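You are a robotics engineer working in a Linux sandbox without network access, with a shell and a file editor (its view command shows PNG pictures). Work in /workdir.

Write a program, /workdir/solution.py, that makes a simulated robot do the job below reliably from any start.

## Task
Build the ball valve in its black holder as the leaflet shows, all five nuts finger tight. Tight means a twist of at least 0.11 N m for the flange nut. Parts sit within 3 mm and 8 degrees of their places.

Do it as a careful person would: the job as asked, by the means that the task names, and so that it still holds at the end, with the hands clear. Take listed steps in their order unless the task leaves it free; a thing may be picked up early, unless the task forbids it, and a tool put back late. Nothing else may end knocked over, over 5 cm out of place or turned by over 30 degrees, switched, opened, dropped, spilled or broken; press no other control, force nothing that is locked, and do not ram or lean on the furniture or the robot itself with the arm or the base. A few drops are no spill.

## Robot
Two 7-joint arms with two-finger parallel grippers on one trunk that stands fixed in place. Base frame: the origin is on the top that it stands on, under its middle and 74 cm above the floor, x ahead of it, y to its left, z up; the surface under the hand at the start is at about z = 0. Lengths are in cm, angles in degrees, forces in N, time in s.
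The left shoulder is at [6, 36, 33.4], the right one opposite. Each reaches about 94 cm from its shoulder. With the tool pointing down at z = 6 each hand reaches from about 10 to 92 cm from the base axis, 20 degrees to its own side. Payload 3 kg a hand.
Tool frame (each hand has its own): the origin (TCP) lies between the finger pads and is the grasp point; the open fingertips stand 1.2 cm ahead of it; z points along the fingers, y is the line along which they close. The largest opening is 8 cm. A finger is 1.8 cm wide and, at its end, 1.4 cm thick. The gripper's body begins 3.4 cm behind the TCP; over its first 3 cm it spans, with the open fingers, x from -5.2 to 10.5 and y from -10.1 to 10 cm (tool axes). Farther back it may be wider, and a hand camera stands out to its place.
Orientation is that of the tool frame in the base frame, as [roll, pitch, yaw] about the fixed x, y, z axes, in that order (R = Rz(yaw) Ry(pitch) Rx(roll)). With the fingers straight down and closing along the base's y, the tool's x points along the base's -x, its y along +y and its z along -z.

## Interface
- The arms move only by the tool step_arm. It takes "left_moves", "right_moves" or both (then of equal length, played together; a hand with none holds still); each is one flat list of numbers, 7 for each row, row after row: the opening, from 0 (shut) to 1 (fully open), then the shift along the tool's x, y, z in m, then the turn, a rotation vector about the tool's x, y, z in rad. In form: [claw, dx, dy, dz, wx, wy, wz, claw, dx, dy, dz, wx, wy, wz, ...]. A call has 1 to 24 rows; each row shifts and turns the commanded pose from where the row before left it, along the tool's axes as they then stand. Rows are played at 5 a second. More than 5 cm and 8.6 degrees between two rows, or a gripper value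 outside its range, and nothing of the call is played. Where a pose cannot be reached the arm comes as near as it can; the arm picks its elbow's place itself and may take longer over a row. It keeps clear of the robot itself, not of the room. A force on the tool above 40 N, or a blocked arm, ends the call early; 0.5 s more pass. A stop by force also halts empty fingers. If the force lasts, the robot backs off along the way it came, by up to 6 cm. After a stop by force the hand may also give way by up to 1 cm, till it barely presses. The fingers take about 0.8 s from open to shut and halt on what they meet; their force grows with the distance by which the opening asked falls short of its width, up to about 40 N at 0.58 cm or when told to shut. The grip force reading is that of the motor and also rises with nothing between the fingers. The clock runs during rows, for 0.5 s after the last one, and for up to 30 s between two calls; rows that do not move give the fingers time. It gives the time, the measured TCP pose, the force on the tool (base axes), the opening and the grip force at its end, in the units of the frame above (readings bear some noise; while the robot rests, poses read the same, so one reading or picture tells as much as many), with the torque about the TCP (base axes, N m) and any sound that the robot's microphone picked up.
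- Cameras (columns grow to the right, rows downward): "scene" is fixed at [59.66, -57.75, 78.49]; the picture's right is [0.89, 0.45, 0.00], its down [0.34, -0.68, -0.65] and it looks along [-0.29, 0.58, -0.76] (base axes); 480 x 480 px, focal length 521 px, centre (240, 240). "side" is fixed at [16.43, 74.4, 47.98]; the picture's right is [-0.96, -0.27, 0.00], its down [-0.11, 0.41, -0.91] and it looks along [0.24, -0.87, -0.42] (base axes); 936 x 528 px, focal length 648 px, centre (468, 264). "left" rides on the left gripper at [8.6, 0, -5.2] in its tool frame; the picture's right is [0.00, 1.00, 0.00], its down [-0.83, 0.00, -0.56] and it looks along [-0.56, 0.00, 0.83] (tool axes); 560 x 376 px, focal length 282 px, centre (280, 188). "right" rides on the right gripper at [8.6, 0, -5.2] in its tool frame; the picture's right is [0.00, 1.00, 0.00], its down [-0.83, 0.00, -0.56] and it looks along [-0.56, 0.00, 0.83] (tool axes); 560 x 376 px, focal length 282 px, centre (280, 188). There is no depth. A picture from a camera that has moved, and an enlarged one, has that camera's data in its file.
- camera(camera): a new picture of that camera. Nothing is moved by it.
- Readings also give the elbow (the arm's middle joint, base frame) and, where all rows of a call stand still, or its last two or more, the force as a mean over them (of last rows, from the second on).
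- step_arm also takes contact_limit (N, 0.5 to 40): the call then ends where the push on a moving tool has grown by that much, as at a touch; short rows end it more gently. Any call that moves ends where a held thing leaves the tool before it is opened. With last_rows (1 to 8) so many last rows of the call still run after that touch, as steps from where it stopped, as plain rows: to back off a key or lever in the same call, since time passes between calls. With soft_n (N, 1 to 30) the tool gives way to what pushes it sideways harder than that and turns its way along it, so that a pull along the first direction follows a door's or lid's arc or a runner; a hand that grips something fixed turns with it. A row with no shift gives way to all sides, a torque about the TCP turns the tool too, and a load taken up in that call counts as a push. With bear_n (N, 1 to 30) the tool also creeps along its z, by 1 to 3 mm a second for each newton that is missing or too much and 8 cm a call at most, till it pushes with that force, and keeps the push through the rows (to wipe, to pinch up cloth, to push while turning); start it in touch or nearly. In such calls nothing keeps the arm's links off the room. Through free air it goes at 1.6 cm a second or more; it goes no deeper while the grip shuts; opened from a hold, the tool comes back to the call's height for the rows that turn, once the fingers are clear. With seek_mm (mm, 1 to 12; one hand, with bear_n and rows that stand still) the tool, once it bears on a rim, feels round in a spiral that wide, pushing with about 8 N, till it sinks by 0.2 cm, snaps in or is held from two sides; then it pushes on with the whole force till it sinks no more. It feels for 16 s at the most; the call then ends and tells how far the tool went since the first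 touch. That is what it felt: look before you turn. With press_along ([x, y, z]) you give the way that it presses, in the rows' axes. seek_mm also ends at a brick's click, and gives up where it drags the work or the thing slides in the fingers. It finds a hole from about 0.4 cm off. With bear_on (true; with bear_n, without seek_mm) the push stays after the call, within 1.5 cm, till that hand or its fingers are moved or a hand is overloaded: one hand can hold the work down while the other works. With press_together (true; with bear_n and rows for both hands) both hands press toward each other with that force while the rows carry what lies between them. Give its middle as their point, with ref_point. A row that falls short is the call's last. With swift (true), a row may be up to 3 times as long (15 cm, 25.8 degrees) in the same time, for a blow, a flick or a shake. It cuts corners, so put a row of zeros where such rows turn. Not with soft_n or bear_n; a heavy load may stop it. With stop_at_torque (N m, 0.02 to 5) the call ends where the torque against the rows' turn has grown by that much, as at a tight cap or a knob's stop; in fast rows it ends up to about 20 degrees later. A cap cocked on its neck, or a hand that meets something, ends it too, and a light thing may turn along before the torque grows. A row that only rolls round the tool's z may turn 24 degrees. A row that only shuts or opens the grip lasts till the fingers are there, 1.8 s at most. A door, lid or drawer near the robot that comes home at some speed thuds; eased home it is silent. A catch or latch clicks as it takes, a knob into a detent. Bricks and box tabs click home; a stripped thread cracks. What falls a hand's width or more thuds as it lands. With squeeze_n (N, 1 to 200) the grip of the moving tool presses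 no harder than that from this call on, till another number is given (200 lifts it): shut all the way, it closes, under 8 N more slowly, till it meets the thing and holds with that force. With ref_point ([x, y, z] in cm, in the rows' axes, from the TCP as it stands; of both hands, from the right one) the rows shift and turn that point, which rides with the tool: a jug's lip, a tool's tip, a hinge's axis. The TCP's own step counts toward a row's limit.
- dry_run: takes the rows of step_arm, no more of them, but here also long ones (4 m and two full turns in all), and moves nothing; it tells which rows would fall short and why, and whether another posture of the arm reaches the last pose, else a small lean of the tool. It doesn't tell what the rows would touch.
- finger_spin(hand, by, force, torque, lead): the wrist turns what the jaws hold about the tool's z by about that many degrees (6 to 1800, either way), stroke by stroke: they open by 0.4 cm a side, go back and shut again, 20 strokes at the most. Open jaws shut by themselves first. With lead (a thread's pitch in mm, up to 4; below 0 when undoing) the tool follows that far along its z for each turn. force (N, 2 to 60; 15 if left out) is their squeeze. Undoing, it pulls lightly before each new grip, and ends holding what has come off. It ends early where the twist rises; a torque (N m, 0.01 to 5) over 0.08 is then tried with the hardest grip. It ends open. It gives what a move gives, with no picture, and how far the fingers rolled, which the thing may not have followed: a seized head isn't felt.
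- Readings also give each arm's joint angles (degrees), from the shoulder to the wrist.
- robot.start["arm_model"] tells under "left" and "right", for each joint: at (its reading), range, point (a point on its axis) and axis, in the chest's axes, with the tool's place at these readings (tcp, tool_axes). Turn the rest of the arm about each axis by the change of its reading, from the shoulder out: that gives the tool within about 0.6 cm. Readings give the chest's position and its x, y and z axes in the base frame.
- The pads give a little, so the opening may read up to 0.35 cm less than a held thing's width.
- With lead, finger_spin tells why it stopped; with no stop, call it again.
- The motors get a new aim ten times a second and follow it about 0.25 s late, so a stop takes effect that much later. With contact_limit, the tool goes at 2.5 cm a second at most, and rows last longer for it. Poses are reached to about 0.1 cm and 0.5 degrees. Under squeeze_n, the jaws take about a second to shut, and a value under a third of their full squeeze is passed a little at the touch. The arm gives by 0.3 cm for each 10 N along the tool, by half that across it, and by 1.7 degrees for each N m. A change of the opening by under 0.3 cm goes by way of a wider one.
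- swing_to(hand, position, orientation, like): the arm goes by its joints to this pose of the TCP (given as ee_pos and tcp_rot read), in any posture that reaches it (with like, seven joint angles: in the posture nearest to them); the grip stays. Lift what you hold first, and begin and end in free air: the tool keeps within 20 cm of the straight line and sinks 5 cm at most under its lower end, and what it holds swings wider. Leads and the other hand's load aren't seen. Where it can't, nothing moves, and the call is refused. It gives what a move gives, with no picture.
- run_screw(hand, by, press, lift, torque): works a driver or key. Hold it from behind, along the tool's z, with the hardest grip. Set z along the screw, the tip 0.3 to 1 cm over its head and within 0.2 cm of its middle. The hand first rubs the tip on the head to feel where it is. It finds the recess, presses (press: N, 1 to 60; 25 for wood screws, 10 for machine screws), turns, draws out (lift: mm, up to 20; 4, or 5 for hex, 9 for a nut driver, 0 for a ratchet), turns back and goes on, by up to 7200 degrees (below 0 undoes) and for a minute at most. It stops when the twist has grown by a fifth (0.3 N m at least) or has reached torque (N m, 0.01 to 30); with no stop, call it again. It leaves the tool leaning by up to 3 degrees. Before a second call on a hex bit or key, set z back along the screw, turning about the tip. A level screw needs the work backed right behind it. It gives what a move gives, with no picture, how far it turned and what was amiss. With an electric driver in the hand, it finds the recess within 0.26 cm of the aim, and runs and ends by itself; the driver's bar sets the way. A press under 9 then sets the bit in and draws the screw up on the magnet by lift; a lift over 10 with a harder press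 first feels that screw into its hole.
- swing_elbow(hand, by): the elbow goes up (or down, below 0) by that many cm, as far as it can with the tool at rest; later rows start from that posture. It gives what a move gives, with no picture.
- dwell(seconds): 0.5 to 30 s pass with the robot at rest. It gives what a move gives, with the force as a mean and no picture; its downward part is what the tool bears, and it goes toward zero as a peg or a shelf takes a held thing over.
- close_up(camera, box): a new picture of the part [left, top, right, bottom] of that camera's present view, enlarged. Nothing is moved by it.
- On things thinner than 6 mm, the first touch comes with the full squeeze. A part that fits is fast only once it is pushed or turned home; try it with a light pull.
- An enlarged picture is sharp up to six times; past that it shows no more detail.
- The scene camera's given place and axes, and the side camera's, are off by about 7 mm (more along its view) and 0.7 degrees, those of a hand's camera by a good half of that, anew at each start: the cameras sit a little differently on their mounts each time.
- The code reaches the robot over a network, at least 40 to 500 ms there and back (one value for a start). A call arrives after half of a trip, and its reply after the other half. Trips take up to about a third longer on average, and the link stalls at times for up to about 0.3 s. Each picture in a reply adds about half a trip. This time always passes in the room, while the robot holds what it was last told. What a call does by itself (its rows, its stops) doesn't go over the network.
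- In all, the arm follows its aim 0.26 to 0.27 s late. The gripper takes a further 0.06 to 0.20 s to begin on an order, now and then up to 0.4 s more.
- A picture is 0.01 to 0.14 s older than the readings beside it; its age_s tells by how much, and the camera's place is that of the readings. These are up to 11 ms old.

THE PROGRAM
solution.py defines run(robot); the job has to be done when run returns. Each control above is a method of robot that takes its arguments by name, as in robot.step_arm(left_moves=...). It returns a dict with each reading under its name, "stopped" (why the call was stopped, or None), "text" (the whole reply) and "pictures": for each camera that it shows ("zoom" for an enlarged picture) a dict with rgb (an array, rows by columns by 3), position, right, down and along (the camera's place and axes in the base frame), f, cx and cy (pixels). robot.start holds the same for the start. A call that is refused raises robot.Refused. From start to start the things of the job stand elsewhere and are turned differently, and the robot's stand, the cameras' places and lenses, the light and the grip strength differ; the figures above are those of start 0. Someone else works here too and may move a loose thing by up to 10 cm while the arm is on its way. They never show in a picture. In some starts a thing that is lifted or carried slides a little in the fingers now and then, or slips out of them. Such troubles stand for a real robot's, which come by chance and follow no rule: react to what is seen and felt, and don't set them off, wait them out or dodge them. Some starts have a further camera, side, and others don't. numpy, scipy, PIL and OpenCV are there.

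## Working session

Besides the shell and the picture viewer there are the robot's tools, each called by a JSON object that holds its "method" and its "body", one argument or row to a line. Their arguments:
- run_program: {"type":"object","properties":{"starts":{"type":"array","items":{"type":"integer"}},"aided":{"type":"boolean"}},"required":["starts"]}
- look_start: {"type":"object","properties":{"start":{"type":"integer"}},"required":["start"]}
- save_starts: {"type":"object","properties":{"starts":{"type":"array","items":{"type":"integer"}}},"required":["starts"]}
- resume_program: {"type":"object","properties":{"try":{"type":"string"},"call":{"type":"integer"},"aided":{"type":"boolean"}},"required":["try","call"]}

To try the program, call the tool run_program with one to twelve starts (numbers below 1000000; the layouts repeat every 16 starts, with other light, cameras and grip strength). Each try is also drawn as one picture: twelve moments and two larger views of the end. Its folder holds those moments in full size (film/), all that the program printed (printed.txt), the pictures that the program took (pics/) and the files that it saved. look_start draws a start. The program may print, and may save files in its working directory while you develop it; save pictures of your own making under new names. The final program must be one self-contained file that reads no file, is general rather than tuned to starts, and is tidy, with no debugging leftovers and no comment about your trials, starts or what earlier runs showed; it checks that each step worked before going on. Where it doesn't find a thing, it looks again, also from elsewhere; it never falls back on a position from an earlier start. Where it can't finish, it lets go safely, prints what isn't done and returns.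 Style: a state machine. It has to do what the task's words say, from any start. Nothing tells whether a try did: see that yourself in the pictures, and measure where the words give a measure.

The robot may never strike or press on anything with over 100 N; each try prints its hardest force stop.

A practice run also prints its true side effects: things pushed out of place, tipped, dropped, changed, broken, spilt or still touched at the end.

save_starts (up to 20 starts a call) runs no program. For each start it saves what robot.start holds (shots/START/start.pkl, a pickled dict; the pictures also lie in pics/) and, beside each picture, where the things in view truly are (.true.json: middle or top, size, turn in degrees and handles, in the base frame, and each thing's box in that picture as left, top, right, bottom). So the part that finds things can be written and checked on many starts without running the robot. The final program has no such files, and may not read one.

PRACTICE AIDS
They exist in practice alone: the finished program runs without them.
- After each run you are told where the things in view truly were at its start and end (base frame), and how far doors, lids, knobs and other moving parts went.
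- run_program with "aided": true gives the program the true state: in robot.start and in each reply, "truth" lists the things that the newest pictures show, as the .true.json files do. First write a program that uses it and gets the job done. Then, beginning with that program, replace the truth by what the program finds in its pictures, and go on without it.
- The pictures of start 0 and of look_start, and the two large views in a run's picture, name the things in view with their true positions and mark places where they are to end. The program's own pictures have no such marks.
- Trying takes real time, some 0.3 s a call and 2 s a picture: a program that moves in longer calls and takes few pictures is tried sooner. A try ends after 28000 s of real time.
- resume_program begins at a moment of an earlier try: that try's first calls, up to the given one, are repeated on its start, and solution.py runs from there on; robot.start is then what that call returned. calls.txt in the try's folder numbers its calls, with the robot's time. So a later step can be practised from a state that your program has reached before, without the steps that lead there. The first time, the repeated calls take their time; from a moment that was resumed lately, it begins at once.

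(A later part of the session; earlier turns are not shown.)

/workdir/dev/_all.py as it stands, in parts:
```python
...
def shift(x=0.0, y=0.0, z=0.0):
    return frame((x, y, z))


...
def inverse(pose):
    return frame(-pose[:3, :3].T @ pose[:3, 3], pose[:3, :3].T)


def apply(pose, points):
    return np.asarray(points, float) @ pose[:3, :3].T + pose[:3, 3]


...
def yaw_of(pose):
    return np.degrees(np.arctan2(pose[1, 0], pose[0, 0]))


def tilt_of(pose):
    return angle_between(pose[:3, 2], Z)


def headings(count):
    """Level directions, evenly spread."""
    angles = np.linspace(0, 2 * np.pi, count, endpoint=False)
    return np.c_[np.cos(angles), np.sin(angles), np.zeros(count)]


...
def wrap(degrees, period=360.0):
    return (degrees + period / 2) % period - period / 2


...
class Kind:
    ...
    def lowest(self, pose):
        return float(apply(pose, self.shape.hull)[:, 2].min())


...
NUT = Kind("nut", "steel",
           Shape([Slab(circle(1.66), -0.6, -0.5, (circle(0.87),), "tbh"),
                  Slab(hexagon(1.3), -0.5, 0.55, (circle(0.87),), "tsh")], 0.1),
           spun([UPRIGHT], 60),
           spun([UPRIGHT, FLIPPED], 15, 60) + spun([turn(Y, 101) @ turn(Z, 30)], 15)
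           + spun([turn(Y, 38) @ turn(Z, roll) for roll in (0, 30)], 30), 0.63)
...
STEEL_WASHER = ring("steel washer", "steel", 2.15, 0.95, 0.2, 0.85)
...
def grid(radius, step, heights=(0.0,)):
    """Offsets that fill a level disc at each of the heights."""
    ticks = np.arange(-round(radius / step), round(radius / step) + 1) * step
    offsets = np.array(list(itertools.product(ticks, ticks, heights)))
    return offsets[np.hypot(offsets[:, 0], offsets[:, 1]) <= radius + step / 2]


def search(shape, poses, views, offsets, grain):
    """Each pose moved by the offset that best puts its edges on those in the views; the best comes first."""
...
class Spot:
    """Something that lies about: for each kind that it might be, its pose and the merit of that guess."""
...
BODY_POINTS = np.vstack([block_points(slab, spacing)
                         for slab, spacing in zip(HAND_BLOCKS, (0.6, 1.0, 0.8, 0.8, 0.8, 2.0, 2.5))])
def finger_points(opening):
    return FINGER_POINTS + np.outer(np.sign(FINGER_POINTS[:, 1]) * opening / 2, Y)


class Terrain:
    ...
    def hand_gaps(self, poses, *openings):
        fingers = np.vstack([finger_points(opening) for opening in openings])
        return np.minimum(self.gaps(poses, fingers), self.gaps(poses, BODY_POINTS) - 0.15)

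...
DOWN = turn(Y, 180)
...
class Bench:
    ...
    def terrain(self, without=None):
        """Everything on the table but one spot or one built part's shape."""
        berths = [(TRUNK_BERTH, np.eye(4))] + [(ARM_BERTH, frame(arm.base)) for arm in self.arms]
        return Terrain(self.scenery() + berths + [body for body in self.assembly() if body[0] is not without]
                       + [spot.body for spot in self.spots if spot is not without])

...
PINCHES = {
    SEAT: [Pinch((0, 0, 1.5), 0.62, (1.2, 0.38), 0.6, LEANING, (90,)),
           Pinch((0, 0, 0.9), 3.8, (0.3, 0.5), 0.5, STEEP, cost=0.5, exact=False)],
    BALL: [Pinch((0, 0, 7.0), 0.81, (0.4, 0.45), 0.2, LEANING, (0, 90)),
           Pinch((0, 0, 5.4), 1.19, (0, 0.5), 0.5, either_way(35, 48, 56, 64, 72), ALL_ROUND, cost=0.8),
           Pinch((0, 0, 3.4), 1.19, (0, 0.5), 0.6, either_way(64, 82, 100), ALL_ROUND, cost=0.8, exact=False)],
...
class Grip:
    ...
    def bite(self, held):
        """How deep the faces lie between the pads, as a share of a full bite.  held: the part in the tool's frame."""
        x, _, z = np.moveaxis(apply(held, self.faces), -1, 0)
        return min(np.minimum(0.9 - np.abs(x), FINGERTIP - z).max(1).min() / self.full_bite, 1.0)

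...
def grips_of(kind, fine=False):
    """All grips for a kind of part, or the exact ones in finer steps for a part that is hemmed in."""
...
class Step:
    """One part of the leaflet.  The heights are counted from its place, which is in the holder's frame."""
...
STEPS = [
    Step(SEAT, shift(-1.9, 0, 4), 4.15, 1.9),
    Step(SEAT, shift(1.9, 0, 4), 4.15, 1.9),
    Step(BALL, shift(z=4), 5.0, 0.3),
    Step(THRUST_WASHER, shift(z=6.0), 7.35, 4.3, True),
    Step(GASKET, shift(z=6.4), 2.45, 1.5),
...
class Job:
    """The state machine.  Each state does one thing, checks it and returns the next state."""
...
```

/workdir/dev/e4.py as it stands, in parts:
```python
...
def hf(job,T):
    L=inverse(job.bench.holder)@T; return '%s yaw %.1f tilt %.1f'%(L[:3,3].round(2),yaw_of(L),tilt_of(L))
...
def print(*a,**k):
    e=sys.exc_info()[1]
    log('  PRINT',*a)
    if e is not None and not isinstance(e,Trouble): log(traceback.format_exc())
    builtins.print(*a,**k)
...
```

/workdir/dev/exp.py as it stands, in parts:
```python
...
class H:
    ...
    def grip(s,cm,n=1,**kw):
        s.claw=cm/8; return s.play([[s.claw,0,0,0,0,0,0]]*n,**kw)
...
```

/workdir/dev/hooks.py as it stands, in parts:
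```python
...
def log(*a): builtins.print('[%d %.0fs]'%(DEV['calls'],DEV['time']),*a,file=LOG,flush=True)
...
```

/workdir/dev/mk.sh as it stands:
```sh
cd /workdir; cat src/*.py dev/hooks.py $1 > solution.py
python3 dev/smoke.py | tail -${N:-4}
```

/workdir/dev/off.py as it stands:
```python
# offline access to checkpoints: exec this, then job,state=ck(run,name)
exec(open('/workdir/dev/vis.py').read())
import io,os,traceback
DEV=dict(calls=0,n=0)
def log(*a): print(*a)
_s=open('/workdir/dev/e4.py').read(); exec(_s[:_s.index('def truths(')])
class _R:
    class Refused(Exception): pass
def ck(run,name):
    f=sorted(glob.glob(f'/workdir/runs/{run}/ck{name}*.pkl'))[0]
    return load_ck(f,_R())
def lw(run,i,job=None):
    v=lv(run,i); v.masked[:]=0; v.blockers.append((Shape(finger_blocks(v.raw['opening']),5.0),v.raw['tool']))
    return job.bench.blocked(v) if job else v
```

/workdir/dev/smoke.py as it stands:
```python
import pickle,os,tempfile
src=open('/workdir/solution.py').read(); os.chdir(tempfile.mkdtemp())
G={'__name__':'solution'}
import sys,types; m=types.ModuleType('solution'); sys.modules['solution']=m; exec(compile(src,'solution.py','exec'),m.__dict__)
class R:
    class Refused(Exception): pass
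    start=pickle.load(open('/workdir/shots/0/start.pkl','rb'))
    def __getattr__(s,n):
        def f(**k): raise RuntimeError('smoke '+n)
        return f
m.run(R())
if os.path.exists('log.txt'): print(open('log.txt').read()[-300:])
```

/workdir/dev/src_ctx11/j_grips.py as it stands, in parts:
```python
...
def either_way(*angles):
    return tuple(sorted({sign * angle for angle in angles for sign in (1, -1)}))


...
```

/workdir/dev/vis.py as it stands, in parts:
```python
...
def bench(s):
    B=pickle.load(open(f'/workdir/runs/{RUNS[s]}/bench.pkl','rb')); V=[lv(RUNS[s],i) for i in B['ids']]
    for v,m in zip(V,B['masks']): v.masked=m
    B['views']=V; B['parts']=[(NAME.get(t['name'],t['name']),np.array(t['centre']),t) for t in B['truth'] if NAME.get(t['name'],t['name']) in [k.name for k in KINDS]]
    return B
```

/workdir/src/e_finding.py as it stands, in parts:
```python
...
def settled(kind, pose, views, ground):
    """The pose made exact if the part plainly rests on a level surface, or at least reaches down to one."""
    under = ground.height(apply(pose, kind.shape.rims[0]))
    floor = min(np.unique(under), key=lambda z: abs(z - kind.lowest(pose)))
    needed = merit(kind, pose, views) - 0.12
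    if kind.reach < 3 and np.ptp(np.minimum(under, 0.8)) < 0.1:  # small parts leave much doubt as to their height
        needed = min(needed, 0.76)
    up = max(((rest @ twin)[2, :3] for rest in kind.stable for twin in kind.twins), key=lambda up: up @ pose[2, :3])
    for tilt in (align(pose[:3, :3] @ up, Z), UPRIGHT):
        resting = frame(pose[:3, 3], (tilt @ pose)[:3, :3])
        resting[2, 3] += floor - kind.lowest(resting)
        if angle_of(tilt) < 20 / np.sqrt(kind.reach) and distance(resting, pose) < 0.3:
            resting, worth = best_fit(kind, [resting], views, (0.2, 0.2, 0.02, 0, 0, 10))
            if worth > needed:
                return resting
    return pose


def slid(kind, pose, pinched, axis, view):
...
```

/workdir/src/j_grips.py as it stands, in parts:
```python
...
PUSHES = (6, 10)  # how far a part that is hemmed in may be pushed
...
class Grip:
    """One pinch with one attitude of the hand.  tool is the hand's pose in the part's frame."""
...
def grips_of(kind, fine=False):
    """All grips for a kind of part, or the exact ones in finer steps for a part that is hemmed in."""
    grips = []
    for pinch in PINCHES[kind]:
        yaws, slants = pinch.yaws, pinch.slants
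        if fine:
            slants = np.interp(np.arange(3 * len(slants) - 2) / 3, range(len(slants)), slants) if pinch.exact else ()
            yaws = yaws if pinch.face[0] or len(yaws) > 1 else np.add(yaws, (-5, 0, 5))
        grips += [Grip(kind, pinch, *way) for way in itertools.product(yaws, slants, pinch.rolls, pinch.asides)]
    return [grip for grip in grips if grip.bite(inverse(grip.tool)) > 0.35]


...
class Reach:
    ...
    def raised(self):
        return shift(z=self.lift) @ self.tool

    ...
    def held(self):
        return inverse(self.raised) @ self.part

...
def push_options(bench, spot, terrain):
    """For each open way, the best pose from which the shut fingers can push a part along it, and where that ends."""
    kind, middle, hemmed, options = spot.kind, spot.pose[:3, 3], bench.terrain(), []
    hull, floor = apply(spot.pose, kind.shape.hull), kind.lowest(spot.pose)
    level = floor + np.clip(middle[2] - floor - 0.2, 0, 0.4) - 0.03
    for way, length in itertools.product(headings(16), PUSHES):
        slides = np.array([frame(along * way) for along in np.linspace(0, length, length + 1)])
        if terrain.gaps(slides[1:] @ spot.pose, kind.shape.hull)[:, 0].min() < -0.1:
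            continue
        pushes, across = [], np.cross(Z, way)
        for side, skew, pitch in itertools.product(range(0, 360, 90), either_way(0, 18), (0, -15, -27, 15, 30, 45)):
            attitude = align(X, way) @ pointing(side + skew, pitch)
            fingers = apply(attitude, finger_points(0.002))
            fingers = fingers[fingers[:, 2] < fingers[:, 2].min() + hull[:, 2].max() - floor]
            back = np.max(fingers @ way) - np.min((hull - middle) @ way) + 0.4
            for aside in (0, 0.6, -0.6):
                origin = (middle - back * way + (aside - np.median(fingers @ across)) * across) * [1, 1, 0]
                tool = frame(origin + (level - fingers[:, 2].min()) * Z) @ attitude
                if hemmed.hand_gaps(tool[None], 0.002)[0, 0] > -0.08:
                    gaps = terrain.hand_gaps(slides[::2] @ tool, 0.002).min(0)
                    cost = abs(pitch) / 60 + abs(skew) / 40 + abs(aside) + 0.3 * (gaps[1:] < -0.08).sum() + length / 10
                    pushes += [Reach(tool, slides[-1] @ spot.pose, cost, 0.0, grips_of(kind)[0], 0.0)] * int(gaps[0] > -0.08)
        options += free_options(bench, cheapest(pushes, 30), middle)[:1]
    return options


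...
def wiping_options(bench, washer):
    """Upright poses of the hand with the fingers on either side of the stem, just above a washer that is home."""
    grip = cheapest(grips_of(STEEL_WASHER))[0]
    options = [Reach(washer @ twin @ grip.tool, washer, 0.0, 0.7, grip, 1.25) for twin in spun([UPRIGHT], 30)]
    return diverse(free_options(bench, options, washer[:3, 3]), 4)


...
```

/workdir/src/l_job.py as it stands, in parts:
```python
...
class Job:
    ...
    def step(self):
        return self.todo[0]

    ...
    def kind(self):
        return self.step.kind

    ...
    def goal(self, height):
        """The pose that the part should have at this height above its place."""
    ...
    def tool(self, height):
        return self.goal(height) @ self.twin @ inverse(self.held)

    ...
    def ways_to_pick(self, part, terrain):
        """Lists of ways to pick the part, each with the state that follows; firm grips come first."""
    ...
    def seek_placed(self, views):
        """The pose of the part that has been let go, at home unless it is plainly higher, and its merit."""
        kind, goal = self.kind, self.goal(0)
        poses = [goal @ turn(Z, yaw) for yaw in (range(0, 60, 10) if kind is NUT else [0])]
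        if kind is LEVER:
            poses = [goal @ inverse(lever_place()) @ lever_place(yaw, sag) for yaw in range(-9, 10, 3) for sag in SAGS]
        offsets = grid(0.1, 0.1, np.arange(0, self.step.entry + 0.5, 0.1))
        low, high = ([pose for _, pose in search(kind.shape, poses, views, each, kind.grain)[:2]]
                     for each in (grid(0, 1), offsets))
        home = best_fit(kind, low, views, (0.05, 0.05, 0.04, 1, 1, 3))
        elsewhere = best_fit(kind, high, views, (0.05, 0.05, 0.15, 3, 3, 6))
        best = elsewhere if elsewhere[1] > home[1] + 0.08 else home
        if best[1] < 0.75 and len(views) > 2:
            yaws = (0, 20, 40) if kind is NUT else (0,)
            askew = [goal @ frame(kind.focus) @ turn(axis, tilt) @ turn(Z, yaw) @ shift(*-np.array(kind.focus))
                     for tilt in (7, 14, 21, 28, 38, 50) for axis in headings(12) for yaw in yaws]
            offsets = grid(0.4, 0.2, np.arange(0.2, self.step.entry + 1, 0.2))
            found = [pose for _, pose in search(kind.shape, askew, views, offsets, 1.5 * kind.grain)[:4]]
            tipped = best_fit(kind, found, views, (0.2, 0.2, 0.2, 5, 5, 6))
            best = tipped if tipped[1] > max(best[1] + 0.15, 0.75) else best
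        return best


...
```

```bash
cd /workdir; export OMP_NUM_THREADS=1; python3 - <<'E'
from dev.sub import sub
sub('src/l_job.py','''            offsets = grid(0.4, 0.2, np.arange(0.2, self.step.entry + 1, 0.2))
            found = [pose for _, pose in search(kind.shape, askew, views, offsets, 1.5 * kind.grain)[:4]]
''','''            found = [pose for band in np.array_split(np.arange(0.2, self.step.entry + 1, 0.2), 4)
                     for _, pose in search(kind.shape, askew, views, grid(0.4, 0.2, band), 1.5 * kind.grain)[:3]]
''')
sub('src/j_grips.py','''        yaws, slants = pinch.yaws, pinch.slants
        if fine:
            slants = np.interp(np.arange(3 * len(slants) - 2) / 3, range(len(slants)), slants) if pinch.exact else ()
            yaws = yaws if pinch.face[0] or len(yaws) > 1 else np.add(yaws, (-5, 0, 5))
        grips += [Grip(kind, pinch, *way) for way in itertools.product(yaws, slants, pinch.rolls, pinch.asides)]
''','''        yaws, slants, asides = pinch.yaws, pinch.slants, pinch.asides
        if fine:
            slants = np.interp(np.arange(3 * len(slants) - 2) / 3, range(len(slants)), slants) if pinch.exact else ()
            yaws = yaws if pinch.face[0] or len(yaws) > 1 else np.add(yaws, (-5, 0, 5))
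            asides = either_way(0, 0.5) if kind.reach < 2 else asides
        grips += [Grip(kind, pinch, *way) for way in itertools.product(yaws, slants, pinch.rolls, asides)]
''')
sub('src/j_grips.py','''(0, -15, -27, 15, 30, 45)''','''(0, -15, -25, -31, 15, 30, 45)''')
sub('src/j_grips.py','''itertools.product(headings(16), PUSHES)''','''itertools.product(headings(16) @ bench.leaflet[:3, :3].T, PUSHES)''')
E
python3 - <<'E'
exec(open('/workdir/dev/off.py').read())
import time
for run,c,ids in (('031_start111','0940_check',range(200,205)),('031_start101','0816_check',range(197,202))):
    j,_=ck(run,c); V=[lw(run,i,j) for i in ids]
    for n in (3,4,5):
        t=time.time(); p,w=j.seek_placed(V[:n]); print(run,n,hf(j,p),round(w,2),round(time.time()-t,1))
    print([ (o.arm.name,round(o.cost,2),o.raised[:3,3].round(2)) for o in wiping_options(j.bench,j.goal(0))])
j,_=ck('031_start103','0861_pick')
b=j.bench; s=j.spot; t=b.terrain(s)
for k,(options,on) in enumerate(j.ways_to_pick(s.pose,t)):
    t0=time.time(); print(k,on.__name__,[(o.arm.name,round(o.cost,2),round(tilt_of(o.tool@DOWN)),o.grip.width,round(o.lift,2),o.held[:3,3].round(2)) for o in options][:3])
t0=time.time();o=push_options(b,s,t); print(len(o),[(x.arm.name,round(x.cost,2),round(tilt_of(x.tool@DOWN)),apply(inverse(b.leaflet),x.part[:3,3]).round(1)) for x in o],time.time()-t0)
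E
```

```text
031_start111 3 [ 0.1   0.04 12.95] yaw 7.6 tilt 37.6 0.96 4.1
031_start111 4 [ 0.09  0.03 12.95] yaw 7.6 tilt 37.6 0.99 5.5
031_start111 5 [ 0.09  0.03 12.95] yaw 7.7 tilt 37.9 0.96 6.3
[('right', np.float64(0.49), array([31.87, -9.16, 13.3 ])), ('right', np.float64(0.52), array([31.87, -9.16, 13.3 ])), ('right', np.float64(0.55), array([31.87, -9.16, 13.3 ])), ('left', np.float64(0.58), array([31.87, -9.16, 13.3 ]))]
031_start101 3 [ 0.04 -0.05 12.91] yaw -12.5 tilt 49.4 0.92 4.2
031_start101 4 [ 0.04 -0.05 12.91] yaw -12.4 tilt 49.2 0.89 5.8
031_start101 5 [ 0.03 -0.06 12.92] yaw -12.2 tilt 49.3 0.87 7.1
[('left', np.float64(0.25), array([35.98, 10.93, 13.3 ])), ('left', np.float64(0.31), array([35.98, 10.93, 13.3 ])), ('left', np.float64(0.31), array([35.98, 10.93, 13.3 ])), ('left', np.float64(0.37), array([35.98, 10.93, 13.3 ]))]
0 carry []
1 put_down []
2 carry []
3 put_down []
4 carry []
5 put_down []
4 [('right', np.float64(2.03), 31, array([22.9, 17. ,  0.6])), ('right', np.float64(2.43), 31, array([22.9, 21. ,  0.6])), ('right', np.float64(2.02), 31, array([22.9,  5. ,  0.6])), ('right', np.float64(2.42), 31, array([22.9,  1. ,  0.6]))] 2.6198909282684326
```

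```bash
cd /workdir; export OMP_NUM_THREADS=1; python3 - <<'E'
exec(open('/workdir/dev/off.py').read())
j,_=ck('031_start103','0861_pick')
b=j.bench; s=j.spot; t=b.terrain(s)
poses=s.pose@np.array(NUT.twins)
for g in grips_of(NUT,True):
    tools=poses@g.tool
    gaps=t.hand_gaps(tools,g.width,g.width+0.6)[:,0]
    k=np.argmax(gaps)
    if gaps[k]>-0.5:
        lift=max(0.08-gaps[k],0); held=inverse(shift(z=lift)@tools[k])@poses[k]
        print(round(g.cost,2),g.width,'lean',round(tilt_of(tools[k]@DOWN)),'yaw',round(wrap(yaw_of(tools[k])-yaw_of(b.leaflet))),'gap',gaps[k].round(2),'bite',round(g.bite(held),2),held[:3,3].round(2))
E
```

```text
(no output)
```

```bash
cd /workdir; export OMP_NUM_THREADS=1; python3 - <<'E'
exec(open('/workdir/dev/off.py').read())
j,_=ck('031_start103','0861_pick')
b=j.bench; s=j.spot; t=b.terrain(s)
poses=s.pose@np.array(NUT.twins)
for pinch in PINCHES[NUT][:2]:
  for slant in (-27,-30,-31.5):
    for aside in (0,0.5,0.8):
        g=Grip(NUT,pinch,pinch.yaws[0]+(5 if pinch.width>1.4 else 0),slant,0,aside)
        tools=poses@g.tool
        best=None
        for T,P in zip(tools,poses):
            pts=apply(T,BODY_POINTS); L=apply(inverse(b.leaflet),pts)
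            m=L[L[:,2]<1.9*L[:,1]+1.9,0].min()
            if best is None or m>best[0]: best=(m,pts[:,2].min(),apply(T,finger_points(g.width))[:,2].min(),g.bite(inverse(T)@P))
        print(pinch.width,slant,aside,np.round(best,2))
E
```

```text
1.3 -27 0 [19.64  1.15  0.21  1.  ]
1.3 -27 0.5 [20.07  0.93 -0.01  1.  ]
1.3 -27 0.8 [20.32  0.79 -0.15  1.  ]
1.3 -30 0 [19.86  0.55  0.22  1.  ]
1.3 -30 0.5 [20.28  0.35  0.02  1.  ]
1.3 -30 0.8 [20.52  0.2  -0.13  1.  ]
1.3 -31.5 0 [19.99  0.24  0.21  1.  ]
1.3 -31.5 0.5 [20.4   0.02 -0.    1.  ]
1.3 -31.5 0.8 [20.64 -0.13 -0.16  1.  ]
1.5 -27 0 [20.27  1.1   0.16  1.  ]
1.5 -27 0.5 [20.72  0.88 -0.06  0.91]
1.5 -27 0.8 [20.98  0.74 -0.2   0.64]
1.5 -30 0 [20.63  0.5   0.17  1.  ]
1.5 -30 0.5 [21.06  0.25 -0.08  0.92]
1.5 -30 0.8 [21.31  0.1  -0.23  0.66]
1.5 -31.5 0 [20.82  0.19  0.16  1.  ]
1.5 -31.5 0.5 [21.24 -0.08 -0.1   0.9 ]
1.5 -31.5 0.8 [21.5  -0.23 -0.26  0.65]
```

```bash
cd /workdir; cp dev/e4.py dev/e7.py; cat >> dev/e7.py <<'E'
STEPS[:]=STEPS[:3]+[STEPS[4],Step(STEEL_WASHER, shift(z=11.6), 1.7, 1.2, True)]
TR=[0]; OFF=[0.14,-0.14,0.17,-0.12,0.15]
_ins=Job.insert
def insert(j):
    if j.kind is STEEL_WASHER:
        j.held=shift(x=OFF[TR[0]])@j.held; log('  OFFSET',OFF[TR[0]]); OFF[TR[0]]=0
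    return _ins(j)
Job.insert=insert
_tk=Job.tick_off
def tick_off(j):
    if j.kind is STEEL_WASHER:
        TR[0]+=1; j.setbacks=0
        if TR[0]<4:
            j.spot=Spot(j.placed[:3,3],{j.kind:(j.placed,1.0)},[]); return j.pick
        j.todo.clear(); return None
    return _tk(j)
Job.tick_off=tick_off
E
sh dev/mk.sh dev/e7.py
```

```text
[7 0s] RECOVER seat cpu 1 real 0 rss 101
[7 0s]   PRINT left: 5 sim 0 cpu 1
```

{"method": "run_program", "body": {
  "starts": [100,105,119,122],
  "aided": true
}}

```text
start 100: the program ran to its end; ended at 667 s after 362 calls; force stops 0; side effects: none; picture: runs/032_start100/film.png
truly, at the start (base frame, cm): valve seat middle [29.5, 22.5, 2.7], turned -90.0 degrees; valve seat middle [29.5, 29.0, 2.7], turned -90.0 degrees; valve ball middle [41.1, 41.5, 6.6], turned 108.0 degrees; thrust washer middle [37.0, 22.5, 1.8], turned -90.0 degrees; bonnet gasket middle [40.1, 33.0, 1.8], turned -95.0 degrees; valve bonnet middle [42.9, -30.8, 2.4], turned 116.0 degrees; packing ring middle [48.9, 4.8, 0.4], turned 179.0 degrees; gland bush middle [22.0, -36.7, 0.6], turned 74.0 degrees; valve lever middle [40.3, -17.0, 1.3], turned -87.0 degrees; steel washer middle [43.5, 22.5, 1.7], turned -90.0 degrees; flange nut middle [23.4, 2.6, 0.6], turned 48.0 degrees; flange nut middle [21.6, -5.5, 0.6], turned 35.0 degrees; flange nut middle [28.8, -20.5, 1.4], turned 44.0 degrees; flange nut middle [46.0, -9.3, 1.4], turned -167.0 degrees; flange nut middle [11.7, -17.9, 0.6], turned -72.0 degrees; leaflet middle [63.5, 12.3, 13.3], turned -87.0 degrees
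truly, at the end (base frame, cm): valve seat middle [36.0, 7.9, 4.0], turned -90.0 degrees; valve seat middle [35.9, 4.1, 4.0], turned -90.0 degrees; valve ball middle [36.0, 6.0, 7.4], turned 90.0 degrees; thrust washer middle [37.0, 22.5, 1.8], turned -90.0 degrees; bonnet gasket middle [35.9, 6.1, 6.4], turned -90.0 degrees; valve bonnet middle [42.9, -30.8, 2.4], turned 116.0 degrees; packing ring middle [48.9, 4.8, 0.4], turned 179.0 degrees; gland bush middle [22.0, -36.7, 0.6], turned 74.0 degrees; valve lever middle [40.3, -17.0, 1.3], turned -87.0 degrees; steel washer middle [36.0, 6.0, 11.6], turned -113.0 degrees; flange nut middle [23.4, 2.6, 0.6], turned 48.0 degrees; flange nut middle [21.6, -5.5, 0.6], turned 35.0 degrees; flange nut middle [28.8, -20.5, 1.4], turned 44.0 degrees; flange nut middle [46.0, -9.3, 1.4], turned -167.0 degrees; flange nut middle [11.7, -17.9, 0.6], turned -72.0 degrees; ball valve housing middle [36.0, 6.0, 5.0], turned -90.0 degrees
left: 0 sim 666 cpu 60

start 105: the program ran to its end; ended at 534 s after 356 calls; force stops 1, the hardest at 40 N; side effects: none; picture: runs/032_start105/film.png
truly, at the start (base frame, cm): valve seat middle [29.5, 22.5, 2.7], turned -90.0 degrees; valve seat middle [29.5, 29.0, 2.7], turned -90.0 degrees; valve ball middle [38.9, 41.8, 6.6], turned -168.0 degrees; thrust washer middle [37.0, 22.5, 1.8], turned -90.0 degrees; bonnet gasket middle [37.3, 32.2, 1.6], turned -85.0 degrees; valve bonnet middle [25.1, -4.9, 2.1], turned -94.0 degrees; packing ring middle [43.0, -40.9, 0.4], turned -114.0 degrees; gland bush middle [52.9, -18.7, 0.6], turned -26.0 degrees; valve lever middle [43.2, -22.1, 2.1], turned -93.0 degrees; steel washer middle [41.6, 22.8, 0.9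], turned -92.0 degrees; flange nut middle [45.4, 6.1, 0.6], turned 90.0 degrees; flange nut middle [27.0, -40.2, 0.6], turned 67.0 degrees; flange nut middle [19.5, -17.0, 0.6], turned 15.0 degrees; flange nut middle [47.8, -2.5, 0.6], turned 116.0 degrees; flange nut middle [45.2, 2.3, 0.6], turned 155.0 degrees; leaflet middle [62.5, 6.8, 13.3], turned -88.0 degrees
truly, at the end (base frame, cm): valve seat middle [36.0, 7.9, 4.0], turned -90.0 degrees; valve seat middle [36.0, 4.0, 4.0], turned -90.0 degrees; valve ball middle [36.0, 5.9, 7.4], turned 90.0 degrees; thrust washer middle [37.0, 22.5, 1.8], turned -90.0 degrees; bonnet gasket middle [36.0, 5.9, 6.4], turned -91.0 degrees; valve bonnet middle [25.1, -4.9, 2.1], turned -94.0 degrees; packing ring middle [43.0, -40.9, 0.4], turned -114.0 degrees; gland bush middle [52.9, -18.7, 0.6], turned -26.0 degrees; valve lever middle [43.2, -22.1, 2.1], turned -93.0 degrees; steel washer middle [36.0, 5.9, 11.6], turned -134.0 degrees; flange nut middle [45.4, 6.1, 0.6], turned 90.0 degrees; flange nut middle [27.0, -40.2, 0.6], turned 67.0 degrees; flange nut middle [19.5, -17.0, 0.6], turned 15.0 degrees; flange nut middle [47.8, -2.5, 0.6], turned 116.0 degrees; flange nut middle [45.2, 2.3, 0.6], turned 155.0 degrees; ball valve housing middle [36.0, 6.0, 5.0], turned -90.0 degrees
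left: 0 sim 534 cpu 71

start 119: the program ran to its end; ended at 565 s after 383 calls; force stops 0; side effects: none; picture: runs/032_start119/film.png
truly, at the start (base frame, cm): valve seat middle [24.5, 22.5, 2.7], turned -90.0 degrees; valve seat middle [24.5, 29.0, 2.7], turned -90.0 degrees; valve ball middle [10.6, 22.7, 5.8], turned 83.0 degrees; thrust washer middle [32.0, 22.5, 1.8], turned -90.0 degrees; bonnet gasket middle [37.6, 35.7, 1.5], turned -88.0 degrees; valve bonnet middle [10.7, 9.8, 1.6], turned 27.0 degrees; packing ring middle [46.1, -26.5, 0.4], turned 80.0 degrees; gland bush middle [41.3, -36.1, 0.6], turned 121.0 degrees; valve lever middle [40.0, -18.4, 1.9], turned -89.0 degrees; steel washer middle [31.9, 26.7, 0.9], turned -95.0 degrees; flange nut middle [21.2, -19.8, 1.4], turned -167.0 degrees; flange nut middle [42.3, 1.6, 0.6], turned 3.0 degrees; flange nut middle [21.7, 7.5, 0.6], turned -117.0 degrees; flange nut middle [50.2, -25.2, 0.6], turned 134.0 degrees; flange nut middle [21.7, 1.6, 0.6], turned 100.0 degrees; leaflet middle [57.6, 3.3, 13.3], turned -95.0 degrees
truly, at the end (base frame, cm): valve seat middle [31.0, 7.9, 4.0], turned -90.0 degrees; valve seat middle [31.0, 4.1, 4.0], turned -90.0 degrees; valve ball middle [31.0, 6.0, 7.4], turned 88.0 degrees; thrust washer middle [32.0, 22.4, 1.8], turned -78.0 degrees; bonnet gasket middle [31.0, 6.0, 6.4], turned -90.0 degrees; valve bonnet middle [10.7, 9.8, 1.6], turned 27.0 degrees; packing ring middle [46.1, -26.5, 0.4], turned 80.0 degrees; gland bush middle [41.3, -36.1, 0.6], turned 121.0 degrees; valve lever middle [40.0, -18.4, 1.9], turned -89.0 degrees; steel washer middle [31.0, 6.0, 11.6], turned -72.0 degrees; flange nut middle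 [21.2, -19.8, 1.4], turned -167.0 degrees; flange nut middle [42.3, 1.6, 0.6], turned 3.0 degrees; flange nut middle [21.7, 7.5, 0.6], turned -117.0 degrees; flange nut middle [50.2, -25.2, 0.6], turned 134.0 degrees; flange nut middle [21.7, 1.6, 0.6], turned 100.0 degrees; ball valve housing middle [31.0, 6.0, 5.0], turned -89.0 degrees
steel washer: the fingers met something
left: 0 sim 564 cpu 78

start 122: the program ran to its end; ended at 818 s after 439 calls; force stops 0; side effects: none; picture: runs/032_start122/film.png
truly, at the start (base frame, cm): valve seat middle [24.5, 12.5, 2.7], turned -90.0 degrees; valve seat middle [24.5, 19.0, 2.7], turned -90.0 degrees; valve ball middle [5.0, 20.6, 5.8], turned 126.0 degrees; thrust washer middle [32.0, 12.5, 1.8], turned -90.0 degrees; bonnet gasket middle [34.7, 26.3, 1.5], turned -112.0 degrees; valve bonnet middle [12.4, -2.5, 1.6], turned 159.0 degrees; packing ring middle [14.9, -12.1, 0.4], turned 9.0 degrees; gland bush middle [44.0, -37.7, 0.6], turned -93.0 degrees; valve lever middle [30.2, -32.9, 1.3], turned -99.0 degrees; steel washer middle [38.9, 16.0, 0.9], turned -85.0 degrees; flange nut middle [42.8, 2.4, 0.6], turned -39.0 degrees; flange nut middle [14.9, -17.1, 0.6], turned 113.0 degrees; flange nut middle [28.9, -47.1, 0.6], turned 35.0 degrees; flange nut middle [49.7, -33.1, 0.6], turned -63.0 degrees; flange nut middle [19.1, -10.9, 0.6], turned -132.0 degrees; leaflet middle [59.6, -9.0, 13.3], turned -90.0 degrees
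truly, at the end (base frame, cm): valve seat middle [31.0, -2.1, 4.0], turned -90.0 degrees; valve seat middle [31.0, -5.9, 4.0], turned -90.0 degrees; valve ball middle [31.0, -4.0, 7.4], turned 90.0 degrees; thrust washer middle [32.0, 12.5, 1.8], turned -90.0 degrees; bonnet gasket middle [31.0, -4.0, 6.4], turned -90.0 degrees; valve bonnet middle [12.4, -2.5, 1.6], turned 159.0 degrees; packing ring middle [14.9, -12.1, 0.4], turned 9.0 degrees; gland bush middle [44.0, -37.7, 0.6], turned -93.0 degrees; valve lever middle [30.2, -32.9, 1.3], turned -99.0 degrees; steel washer middle [31.0, -4.0, 11.6], turned -109.0 degrees; flange nut middle [42.8, 2.4, 0.6], turned -39.0 degrees; flange nut middle [14.9, -17.1, 0.6], turned 113.0 degrees; flange nut middle [28.9, -47.1, 0.6], turned 35.0 degrees; flange nut middle [49.7, -33.1, 0.6], turned -63.0 degrees; flange nut middle [19.1, -10.9, 0.6], turned -132.0 degrees; ball valve housing middle [31.0, -4.0, 5.0], turned -90.0 degrees
steel washer: it slipped out
steel washer: it cannot be reached
steel washer: it cannot be reached
steel washer: it cannot be reached
left: 0 sim 818 cpu 112
```

```bash
cd /workdir; for r in 100 105 119 122; do echo "== $r"; grep -E "OFFSET|shut| in h|NOT IN|placed|WIPE|PRINT|passed its|gripped" runs/032_start$r/log.txt | awk '/gripped 5.5|gripped 2.[01]|shut -> [25]/{f=1} f' | grep -v "gripped" | cut -c1-150 | sed 's/ F \[.*//' | head -50; done
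```

```text
== 100
[214 434s]   shut -> 5.53 G 30 [0.2, 0.0, 0.3]
[224 451s]   NOT IN h 2.24 off [ 0.04 -0.02]
[229 459s]   NOT IN h 2.30 off [ 0.04 -0.05]
[234 467s]   NOT IN h 2.33 off [0.12 0.  ]
[239 478s]   in h 0.38 off [-0.07  0.08]
[244 483s]   placed [72, 73] [-0.07 -0.07  6.42] yaw -0.4 tilt 0.7 h 0.02 merit 1.07 | gasket [-0.1 -0.1  6.4] y0 t0
[259 510s]   shut -> 2.10 G 31 [0.8, 0.0, 0.9]
[266 521s]   OFFSET 0.14
[270 529s]   in h 0.08 off [ 0.05 -0.04]
[275 534s]   placed [81, 82] [-0.04  0.01 11.59] yaw -0.0 tilt 0.3 h -0.01 merit 0.88 | steel  [-0.1 -0.  11.6] y-25 t4
[284 548s]   shut -> 2.08 G 32 [-1.4, 0.1, -0.1]
[291 558s]   OFFSET -0.14
[295 567s]   in h 0.05 off [0.04 0.03]
[300 572s]   placed [87, 88] [ 0.   -0.02 11.58] yaw 0.0 tilt 0.5 h -0.02 merit 0.89 | steel  [ 0.  -0.1 11.6] y-24 t1
[309 586s]   shut -> 2.09 G 31 [0.5, 0.0, 0.3]
[316 596s]   OFFSET 0.17
[320 603s]   NOT IN h 1.64 off [-0.01 -0.08]
[326 612s]   NOT IN h 1.65 off [ 0.03 -0.  ]
[332 622s]   in h -0.04 off [ 0.11 -0.01]
[337 627s]   placed [97, 98] [-0.04  0.05 11.59] yaw -0.0 tilt 0.8 h -0.01 merit 0.89 | steel  [-0.1 -0.  11.6] y-23 t4
[346 641s]   shut -> 2.15 G 31 [0.4, 0.1, -0.2]
[353 652s]   OFFSET -0.12
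[357 661s]   in h -0.02 off [0.01 0.03]
[362 666s]   placed [103, 104] [-0.03  0.03 11.59] yaw -0.0 tilt 0.6 h -0.01 merit 0.86 | steel  [ 0.  -0.  11.6] y-22 t1
[362 666s]   PRINT left: 0 sim 666 cpu 60
== 105
[209 350s]   shut -> 2.21 G 28 [-0.3, -0.5, -0.1]
[234 394s]    ! step_arm ['stopped in row 1 (right hand): the force on the tool passed its limit at 40 N (the readings are from after the stop); the c
[234 394s]   shut -> 5.75 G 0 [-1.8, 0.3, 3.5]
[235 395s]   shut -> 5.53 G 28 [-0.4, 0.6, -0.6]
[245 412s]   in h 0.13 off [ 0.01 -0.04]
[250 415s]   placed [69, 70] [ 0.07 -0.03  6.41] yaw -0.8 tilt 0.8 h 0.01 merit 1.12 | gasket [ 0.  -0.   6.4] y-1 t0
[264 432s]   shut -> 2.13 G 6 [-1.8, -2.0, 5.1]
[265 433s]   shut -> 2.09 G 26 [-1.3, -1.6, 2.8]
[272 441s]   OFFSET 0.14
[276 447s]   in h 0.00 off [ 0.08 -0.02]
[281 450s]   placed [77, 78] [ 0.03  0.   11.62] yaw -0.0 tilt 0.2 h 0.02 merit 0.93 | steel  [-0.1 -0.  11.6] y-45 t3
[290 460s]   shut -> 2.08 G 28 [1.1, 0.2, 0.0]
[297 468s]   OFFSET -0.14
[301 474s]   in h 0.09 off [-0.04 -0.01]
[306 478s]   placed [83, 84] [ 0.09 -0.   11.6 ] yaw 0.0 tilt 0.5 h 0.00 merit 0.93 | steel  [ 0.  -0.  11.6] y-46 t4
[315 487s]   shut -> 2.10 G 28 [-0.2, 0.6, -0.6]
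[322 496s]   OFFSET 0.17
[326 502s]   in h 0.09 off [-0.   0.1]
[331 506s]   placed [89, 90] [ 0.08 -0.03 11.59] yaw -0.0 tilt 0.9 h -0.01 merit 0.89 | steel  [ 0.  -0.1 11.6] y-45 t4
[340 515s]   shut -> 2.08 G 28 [-0.2, -0.2, -0.1]
[347 524s]   OFFSET -0.12
[351 530s]   in h -0.02 off [-0.02  0.04]
[356 534s]   placed [95, 96] [ 0.03  0.03 11.61] yaw -0.0 tilt 0.3 h 0.01 merit 0.93 | steel  [ 0.  -0.  11.6] y-44 t4
[356 534s]   PRINT left: 0 sim 534 cpu 71
== 119
[200 343s]   shut -> 2.21 G 7 [0.6, 0.4, -0.7]
[201 344s]   shut -> 2.14 G 31 [0.4, 0.1, -0.2]
[223 376s]   shut -> 5.56 G 6 [0.7, -0.8, 2.9]
[224 377s]   shut -> 5.54 G 31 [0.2, 0.7, 2.8]
[234 394s]   in h 0.13 off [0.03 0.02]
[239 398s]   placed [63, 64] [-0.03  0.01  6.43] yaw 0.3 tilt 0.1 h 0.03 merit 1.09 | gasket [ 0.  -0.   6.4] y0 t0
[254 424s]   PRINT steel washer: the fingers met something
[268 443s]   shut -> 2.18 G 7 [2.0, -0.6, 3.9]
[269 444s]   shut -> 2.08 G 31 [1.8, -0.6, 2.4]
[276 452s]   OFFSET 0.14
[280 458s]   in h 0.00 off [ 0.02 -0.02]
[285 462s]   placed [74, 75] [ 0.01  0.02 11.59] yaw 0.0 tilt 0.9 h -0.01 merit 0.87 | steel  [ 0.  -0.  11.6] y21 t5
[294 472s]   shut -> 2.09 G 33 [-0.3, 0.3, -0.2]
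[301 480s]   OFFSET -0.14
[305 484s]   NOT IN h 1.61 off [ 0.02 -0.1 ]
[311 492s]   in h -0.06 off [-0.01 -0.06]
[316 496s]   placed [82, 83] [-0.03  0.03 11.6 ] yaw 0.0 tilt 0.6 h 0.00 merit 0.86 | steel  [ 0.  -0.  11.6] y21 t3
[325 506s]   shut -> 2.07 G 33 [-0.1, -0.5, 0.5]
[332 514s]   OFFSET 0.17
[336 519s]   NOT IN h 1.72 off [0.05 0.02]
[342 525s]   NOT IN h 1.68 off [0.06 0.05]
[348 533s]   in h 0.02 off [0.14 0.04]
[353 536s]   placed [92, 93] [-0.08 -0.06 11.57] yaw -0.0 tilt 0.6 h -0.03 merit 0.85 | steel  [-0.1 -0.  11.6] y19 t3
[362 546s]   shut -> 2.08 G 33 [-1.0, 0.4, -0.4]
[369 555s]   OFFSET -0.12
[373 561s]   in h -0.01 off [0.01 0.05]
[378 564s]   placed [98, 99] [-0.07 -0.04 11.53] yaw 0.0 tilt 0.2 h -0.07 merit 0.91 | steel  [ 0.  -0.  11.6] y17 t3
[378 564s]   PRINT left: 0 sim 564 cpu 78
== 122
[206 410s]   shut -> 2.17 G 26 [-0.1, -0.1, -0.1]
[230 455s]   shut -> 5.57 G 8 [0.4, -1.4, 6.4]
[231 456s]   shut -> 5.55 G 26 [-0.6, -0.2, 5.1]
[241 472s]   NOT IN h 2.24 off [ 0.03 -0.01]
[246 484s]   in h -0.02 off [-0.    0.07]
[251 489s]   placed [64, 65] [0.03 0.03 6.43] yaw 0.3 tilt 0.2 h 0.03 merit 1.12 | gasket [ 0.  -0.   6.4] y0 t0
[265 512s]   shut -> 2.20 G 4 [-2.4, 1.5, 2.3]
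[266 514s]   shut -> 2.10 G 25 [0.2, -0.1, 3.1]
[289 557s]   PRINT steel washer: it slipped out
[293 585s]   PRINT steel washer: it cannot be reached
[297 597s]   PRINT steel washer: it cannot be reached
[301 608s]   PRINT steel washer: it cannot be reached
[314 642s]   shut -> 2.15 G 7 [1.6, 0.9, 6.2]
[315 643s]   shut -> 2.11 G 25 [0.9, -2.4, 5.7]
[322 653s]   OFFSET 0.14
[326 659s]   NOT IN h 1.36 off [ 0.04 -0.06]
[332 668s]   OFFSET 0
[336 676s]   in h -0.01 off [ 0.03 -0.05]
[341 681s]   placed [92, 93] [ 0.02 -0.   11.57] yaw 0.1 tilt 5.1 h -0.03 merit 0.96 | steel  [ 0.  -0.1 11.6] y-12 t4
[350 695s]   shut -> 2.11 G 27 [0.4, 0.1, -0.2]
[357 705s]   OFFSET -0.14
[361 713s]   in h -0.05 off [-0.07  0.01]
[366 718s]   placed [98, 99] [-0.05  0.   11.55] yaw -0.0 tilt 0.8 h -0.05 merit 0.93 | steel  [-0.1 -0.  11.6] y-12 t3
[375 732s]   shut -> 2.10 G 27 [0.0, 0.4, 0.4]
[382 743s]   OFFSET 0.17
[386 749s]   NOT IN h 1.64 off [ 0.01 -0.07]
[392 757s]   NOT IN h 1.62 off [ 0.05 -0.02]
[398 767s]   in h -0.03 off [0.04 0.06]
[403 772s]   placed [108, 109] [-0.01 -0.02 11.57] yaw 0.0 tilt 0.5 h -0.03 merit 0.90 | steel  [ 0.  -0.1 11.6] y-16 t2
[412 786s]   shut -> 2.11 G 27 [0.1, 0.3, 0.7]
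[419 796s]   OFFSET -0.12
[423 802s]   NOT IN h 1.62 off [0.02 0.02]
[429 813s]   in h -0.03 off [-0.03  0.01]
[434 818s]   placed [116, 117] [ 0.01 -0.   11.57] yaw -0.0 tilt 0.7 h -0.03 merit 0.86 | steel  [ 0.  -0.  11.6] y-18 t1
[434 818s]   PRINT left: 0 sim 818 cpu 112
```

```bash
cd /workdir; grep -v "head pan, tilt: \[[0-9., -]*\]'\]$" runs/032_start122/log.txt | awk -F'[][ ]' '$2>=252 && $2<=332' | grep -v "approach 0\|RECOVER" | cut -c1-210
```

```text
[256 497s]   examine steel washer True [66, 67] [-20.03   7.93   0.89] yaw 110.0 tilt 0.0 {'steel ': 1.05} | steel  [-20.    7.9   0.9] y5 t0
[256 497s] PICK steel washer cpu 53 real 333 rss 282
[259 503s]   approach 6 #0 right cost 2.1 lean 0 yaw -130 lift 0.14 w 2.15
[263 509s]    ! step_arm ['touch']
[265 512s]   shut -> 2.20 G 4 [-2.4, 1.5, 2.3]
[266 514s]   shut -> 2.10 G 25 [0.2, -0.1, 3.1]
[266 514s]   gripped 2.10 refit [-0.01 -0.   -0.  ] err [ 0.01 -0.02 -0.15] F [0.2, -0.1, 3.1]
[269 517s]   held v69 same [-0.01  0.    1.19] open 2.10 | [-0.1 -0.   1.2]
[269 517s] CARRY steel washer cpu 53 real 344 rss 282
[271 522s]    ! step_arm ['stopped in row 15 (right hand): the held thing left the tool; the commanded pose is now the measured one']
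[281 543s]   survey 145 stee1.12(-9,5) stee0.78(-6,12)
[289 557s]   PRINT steel washer: it slipped out
[289 557s] FIND steel washer cpu 78 real 388 rss 288
[293 585s]   examine steel washer True [77, 78] [-9.26  5.5  -0.08] yaw 150.0 tilt 0.3 {'steel ': 1.03} | steel  [-9.3  5.5  0.1] y3 t0
[293 585s] PICK steel washer cpu 79 real 399 rss 288
[293 585s]   PRINT steel washer: it cannot be reached
[293 585s] FIND steel washer cpu 85 real 405 rss 288
[297 597s]   examine steel washer True [79, 80] [-9.24  5.5  -0.08] yaw -179.8 tilt 0.6 {'steel ': 1.03} | steel  [-9.3  5.5  0.1] y3 t0
[297 597s] PICK steel washer cpu 86 real 411 rss 288
[297 597s] PUSH steel washer cpu 91 real 416 rss 288
[297 597s]   PRINT steel washer: it cannot be reached
[297 597s] FIND steel washer cpu 91 real 416 rss 294
[301 608s]   examine steel washer True [81, 82] [-9.25  5.5  -0.07] yaw 169.5 tilt 0.5 {'steel ': 1.03} | steel  [-9.3  5.5  0.1] y3 t0
[301 608s] PICK steel washer cpu 92 real 422 rss 294
[301 608s] PUSH steel washer cpu 98 real 428 rss 294
[301 608s]   PRINT steel washer: it cannot be reached
[301 608s] FIND steel washer cpu 98 real 428 rss 294
[305 620s]   examine steel washer True [83, 84] [-9.28  5.54  0.02] yaw -130.0 tilt 0.0 {'steel ': 1.03} | steel  [-9.3  5.5  0.1] y3 t0
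[305 620s] PICK steel washer cpu 99 real 434 rss 294
[308 632s]   approach 6 #0 left cost 2.3 lean 0 yaw -145 lift 0.21 w 2.15
[312 638s]    ! step_arm ['touch']
[314 642s]   shut -> 2.15 G 7 [1.6, 0.9, 6.2]
[315 643s]   shut -> 2.11 G 25 [0.9, -2.4, 5.7]
[315 643s]   gripped 2.11 refit [-0.04 -0.03 -0.06] err [ 0.02  0.1  -0.21] F [0.9, -2.4, 5.7]
[318 646s]   held v86 same [-0.02  0.    1.32] open 2.11 | [-0.1  0.1  1.2]
[318 646s] CARRY steel washer cpu 105 real 454 rss 294
[322 653s]   held v87 same [-0.02  0.    1.32] open 2.11 | [-0.   0.   1.2]
[322 653s] INSERT steel washer cpu 106 real 459 rss 294
[322 653s]   OFFSET 0.14
[323 653s]   stem [88] top [ 0.05 -0.07 13.16] yaw 0.1 | ball [ 0.  -0.   7.4] y-179 t0
[326 659s]    ! step_arm ['touch']
[326 659s]   NOT IN h 1.36 off [ 0.04 -0.06] F [-0.7, -0.3, 0.8] T [-0.01, 0.0, -0.01]
[328 662s]   held v89 MOVED [-0.   -0.   -0.02] rot [-0.  36.7  0. ] [ 0.12 -0.    1.3 ] open 2.10 | [-0.1 -0.1  1.1]
[328 662s] CARRY steel washer cpu 106 real 466 rss 294
[332 668s]   held v90 same [ 0.12 -0.    1.3 ] open 2.10 | [-0.  -0.   1.1]
[332 668s] INSERT steel washer cpu 107 real 473 rss 294
[332 668s]   OFFSET 0
```

```bash
cd /workdir; export OMP_NUM_THREADS=1; python3 - <<'E'
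from dev.sub import sub
sub('src/e_finding.py','''            if worth > needed:
                return resting
    return pose
''','''            if worth > needed:
                return resting
    sunk = floor - kind.lowest(pose)
    return shift(z=sunk) @ pose if 0 < sunk < 0.4 else pose
''')
E
python3 - <<'E'
exec(open('/workdir/dev/off.py').read())
for run,c in (('032_start122','0293_pick'),('032_start122','0297_pick'),('030_start83','1077_pick'),('031_start101','0791_pick'),('031_start99','0855_pick')):
    try: j,_=ck(run,c)
    except IndexError: print('no',run,c); continue
    b=j.bench; s=j.spot; t=b.terrain(s)
    p=settled(j.kind,s.pose,s.views,b.ground); print(run,hf(j,s.pose),'->',hf(j,p))
    s.guesses={j.kind:(p,1.0)}
    for k,(options,on) in enumerate(j.ways_to_pick(p,t)):
        if options: print('  ',k,on.__name__,[(o.arm.name,round(o.cost,2),round(tilt_of(o.tool@DOWN)),round(o.lift,2),o.held[:3,3].round(2)) for o in options][:2]); break
    else: print('   none; pushes',len(push_options(b,s,t)))
E
ls runs/031_start99 | grep "ck08[45]"
```

```text
032_start122 [-9.26  5.5  -0.08] yaw 150.0 tilt 0.3 -> [-9.36  5.53  0.1 ] yaw 146.6 tilt 0.0
   1 put_down [('left', np.float64(2.27), 0, np.float64(0.43), array([-0.  , -2.38,  1.03]))]
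032_start122 [-9.24  5.5  -0.08] yaw -179.8 tilt 0.6 -> [-9.43  5.48  0.1 ] yaw 174.9 tilt 0.0
   1 put_down [('left', np.float64(2.34), 0, np.float64(0.43), array([ 0.  , -2.38,  1.03])), ('left', np.float64(3.75), 8, np.float64(0.44), array([1.32, 0.  , 1.34]))]
030_start83 [-7.47  3.58  1.16] yaw -160.1 tilt 3.9 -> [-7.47  3.58  1.47] yaw -160.1 tilt 3.9
   0 carry [('right', np.float64(2.84), 8, np.float64(0.15), array([-0.13, -0.01,  1.05])), ('left', np.float64(3.43), 8, np.float64(0.15), array([-0.13, -0.01,  1.05]))]
031_start101 [-18.16   7.23   0.86] yaw -130.0 tilt 0.0 -> [-18.16   7.23   0.86] yaw -130.0 tilt 0.0
   2 carry [('left', np.float64(3.13), 0, np.float64(0.17), array([-0.5 , -0.  ,  1.07])), ('left', np.float64(3.3), 0, np.float64(0.17), array([ 0.5 , -0.  ,  1.07]))]
031_start99 [-18.27   7.77   0.7 ] yaw 130.0 tilt 2.7 -> [-18.27   7.77   0.95] yaw 130.0 tilt 2.7
   0 carry [('left', np.float64(2.8), 1, np.float64(0.11), array([0.06, 0.  , 1.01])), ('right', np.float64(2.92), 1, np.float64(0.11), array([-0.06, -0.  ,  1.01]))]
ck0841_insert.pkl
ck0846_check.pkl
ck0850_find.pkl
ck0855_find.pkl
ck0855_pick.pkl
ck0859_pick.pkl
```

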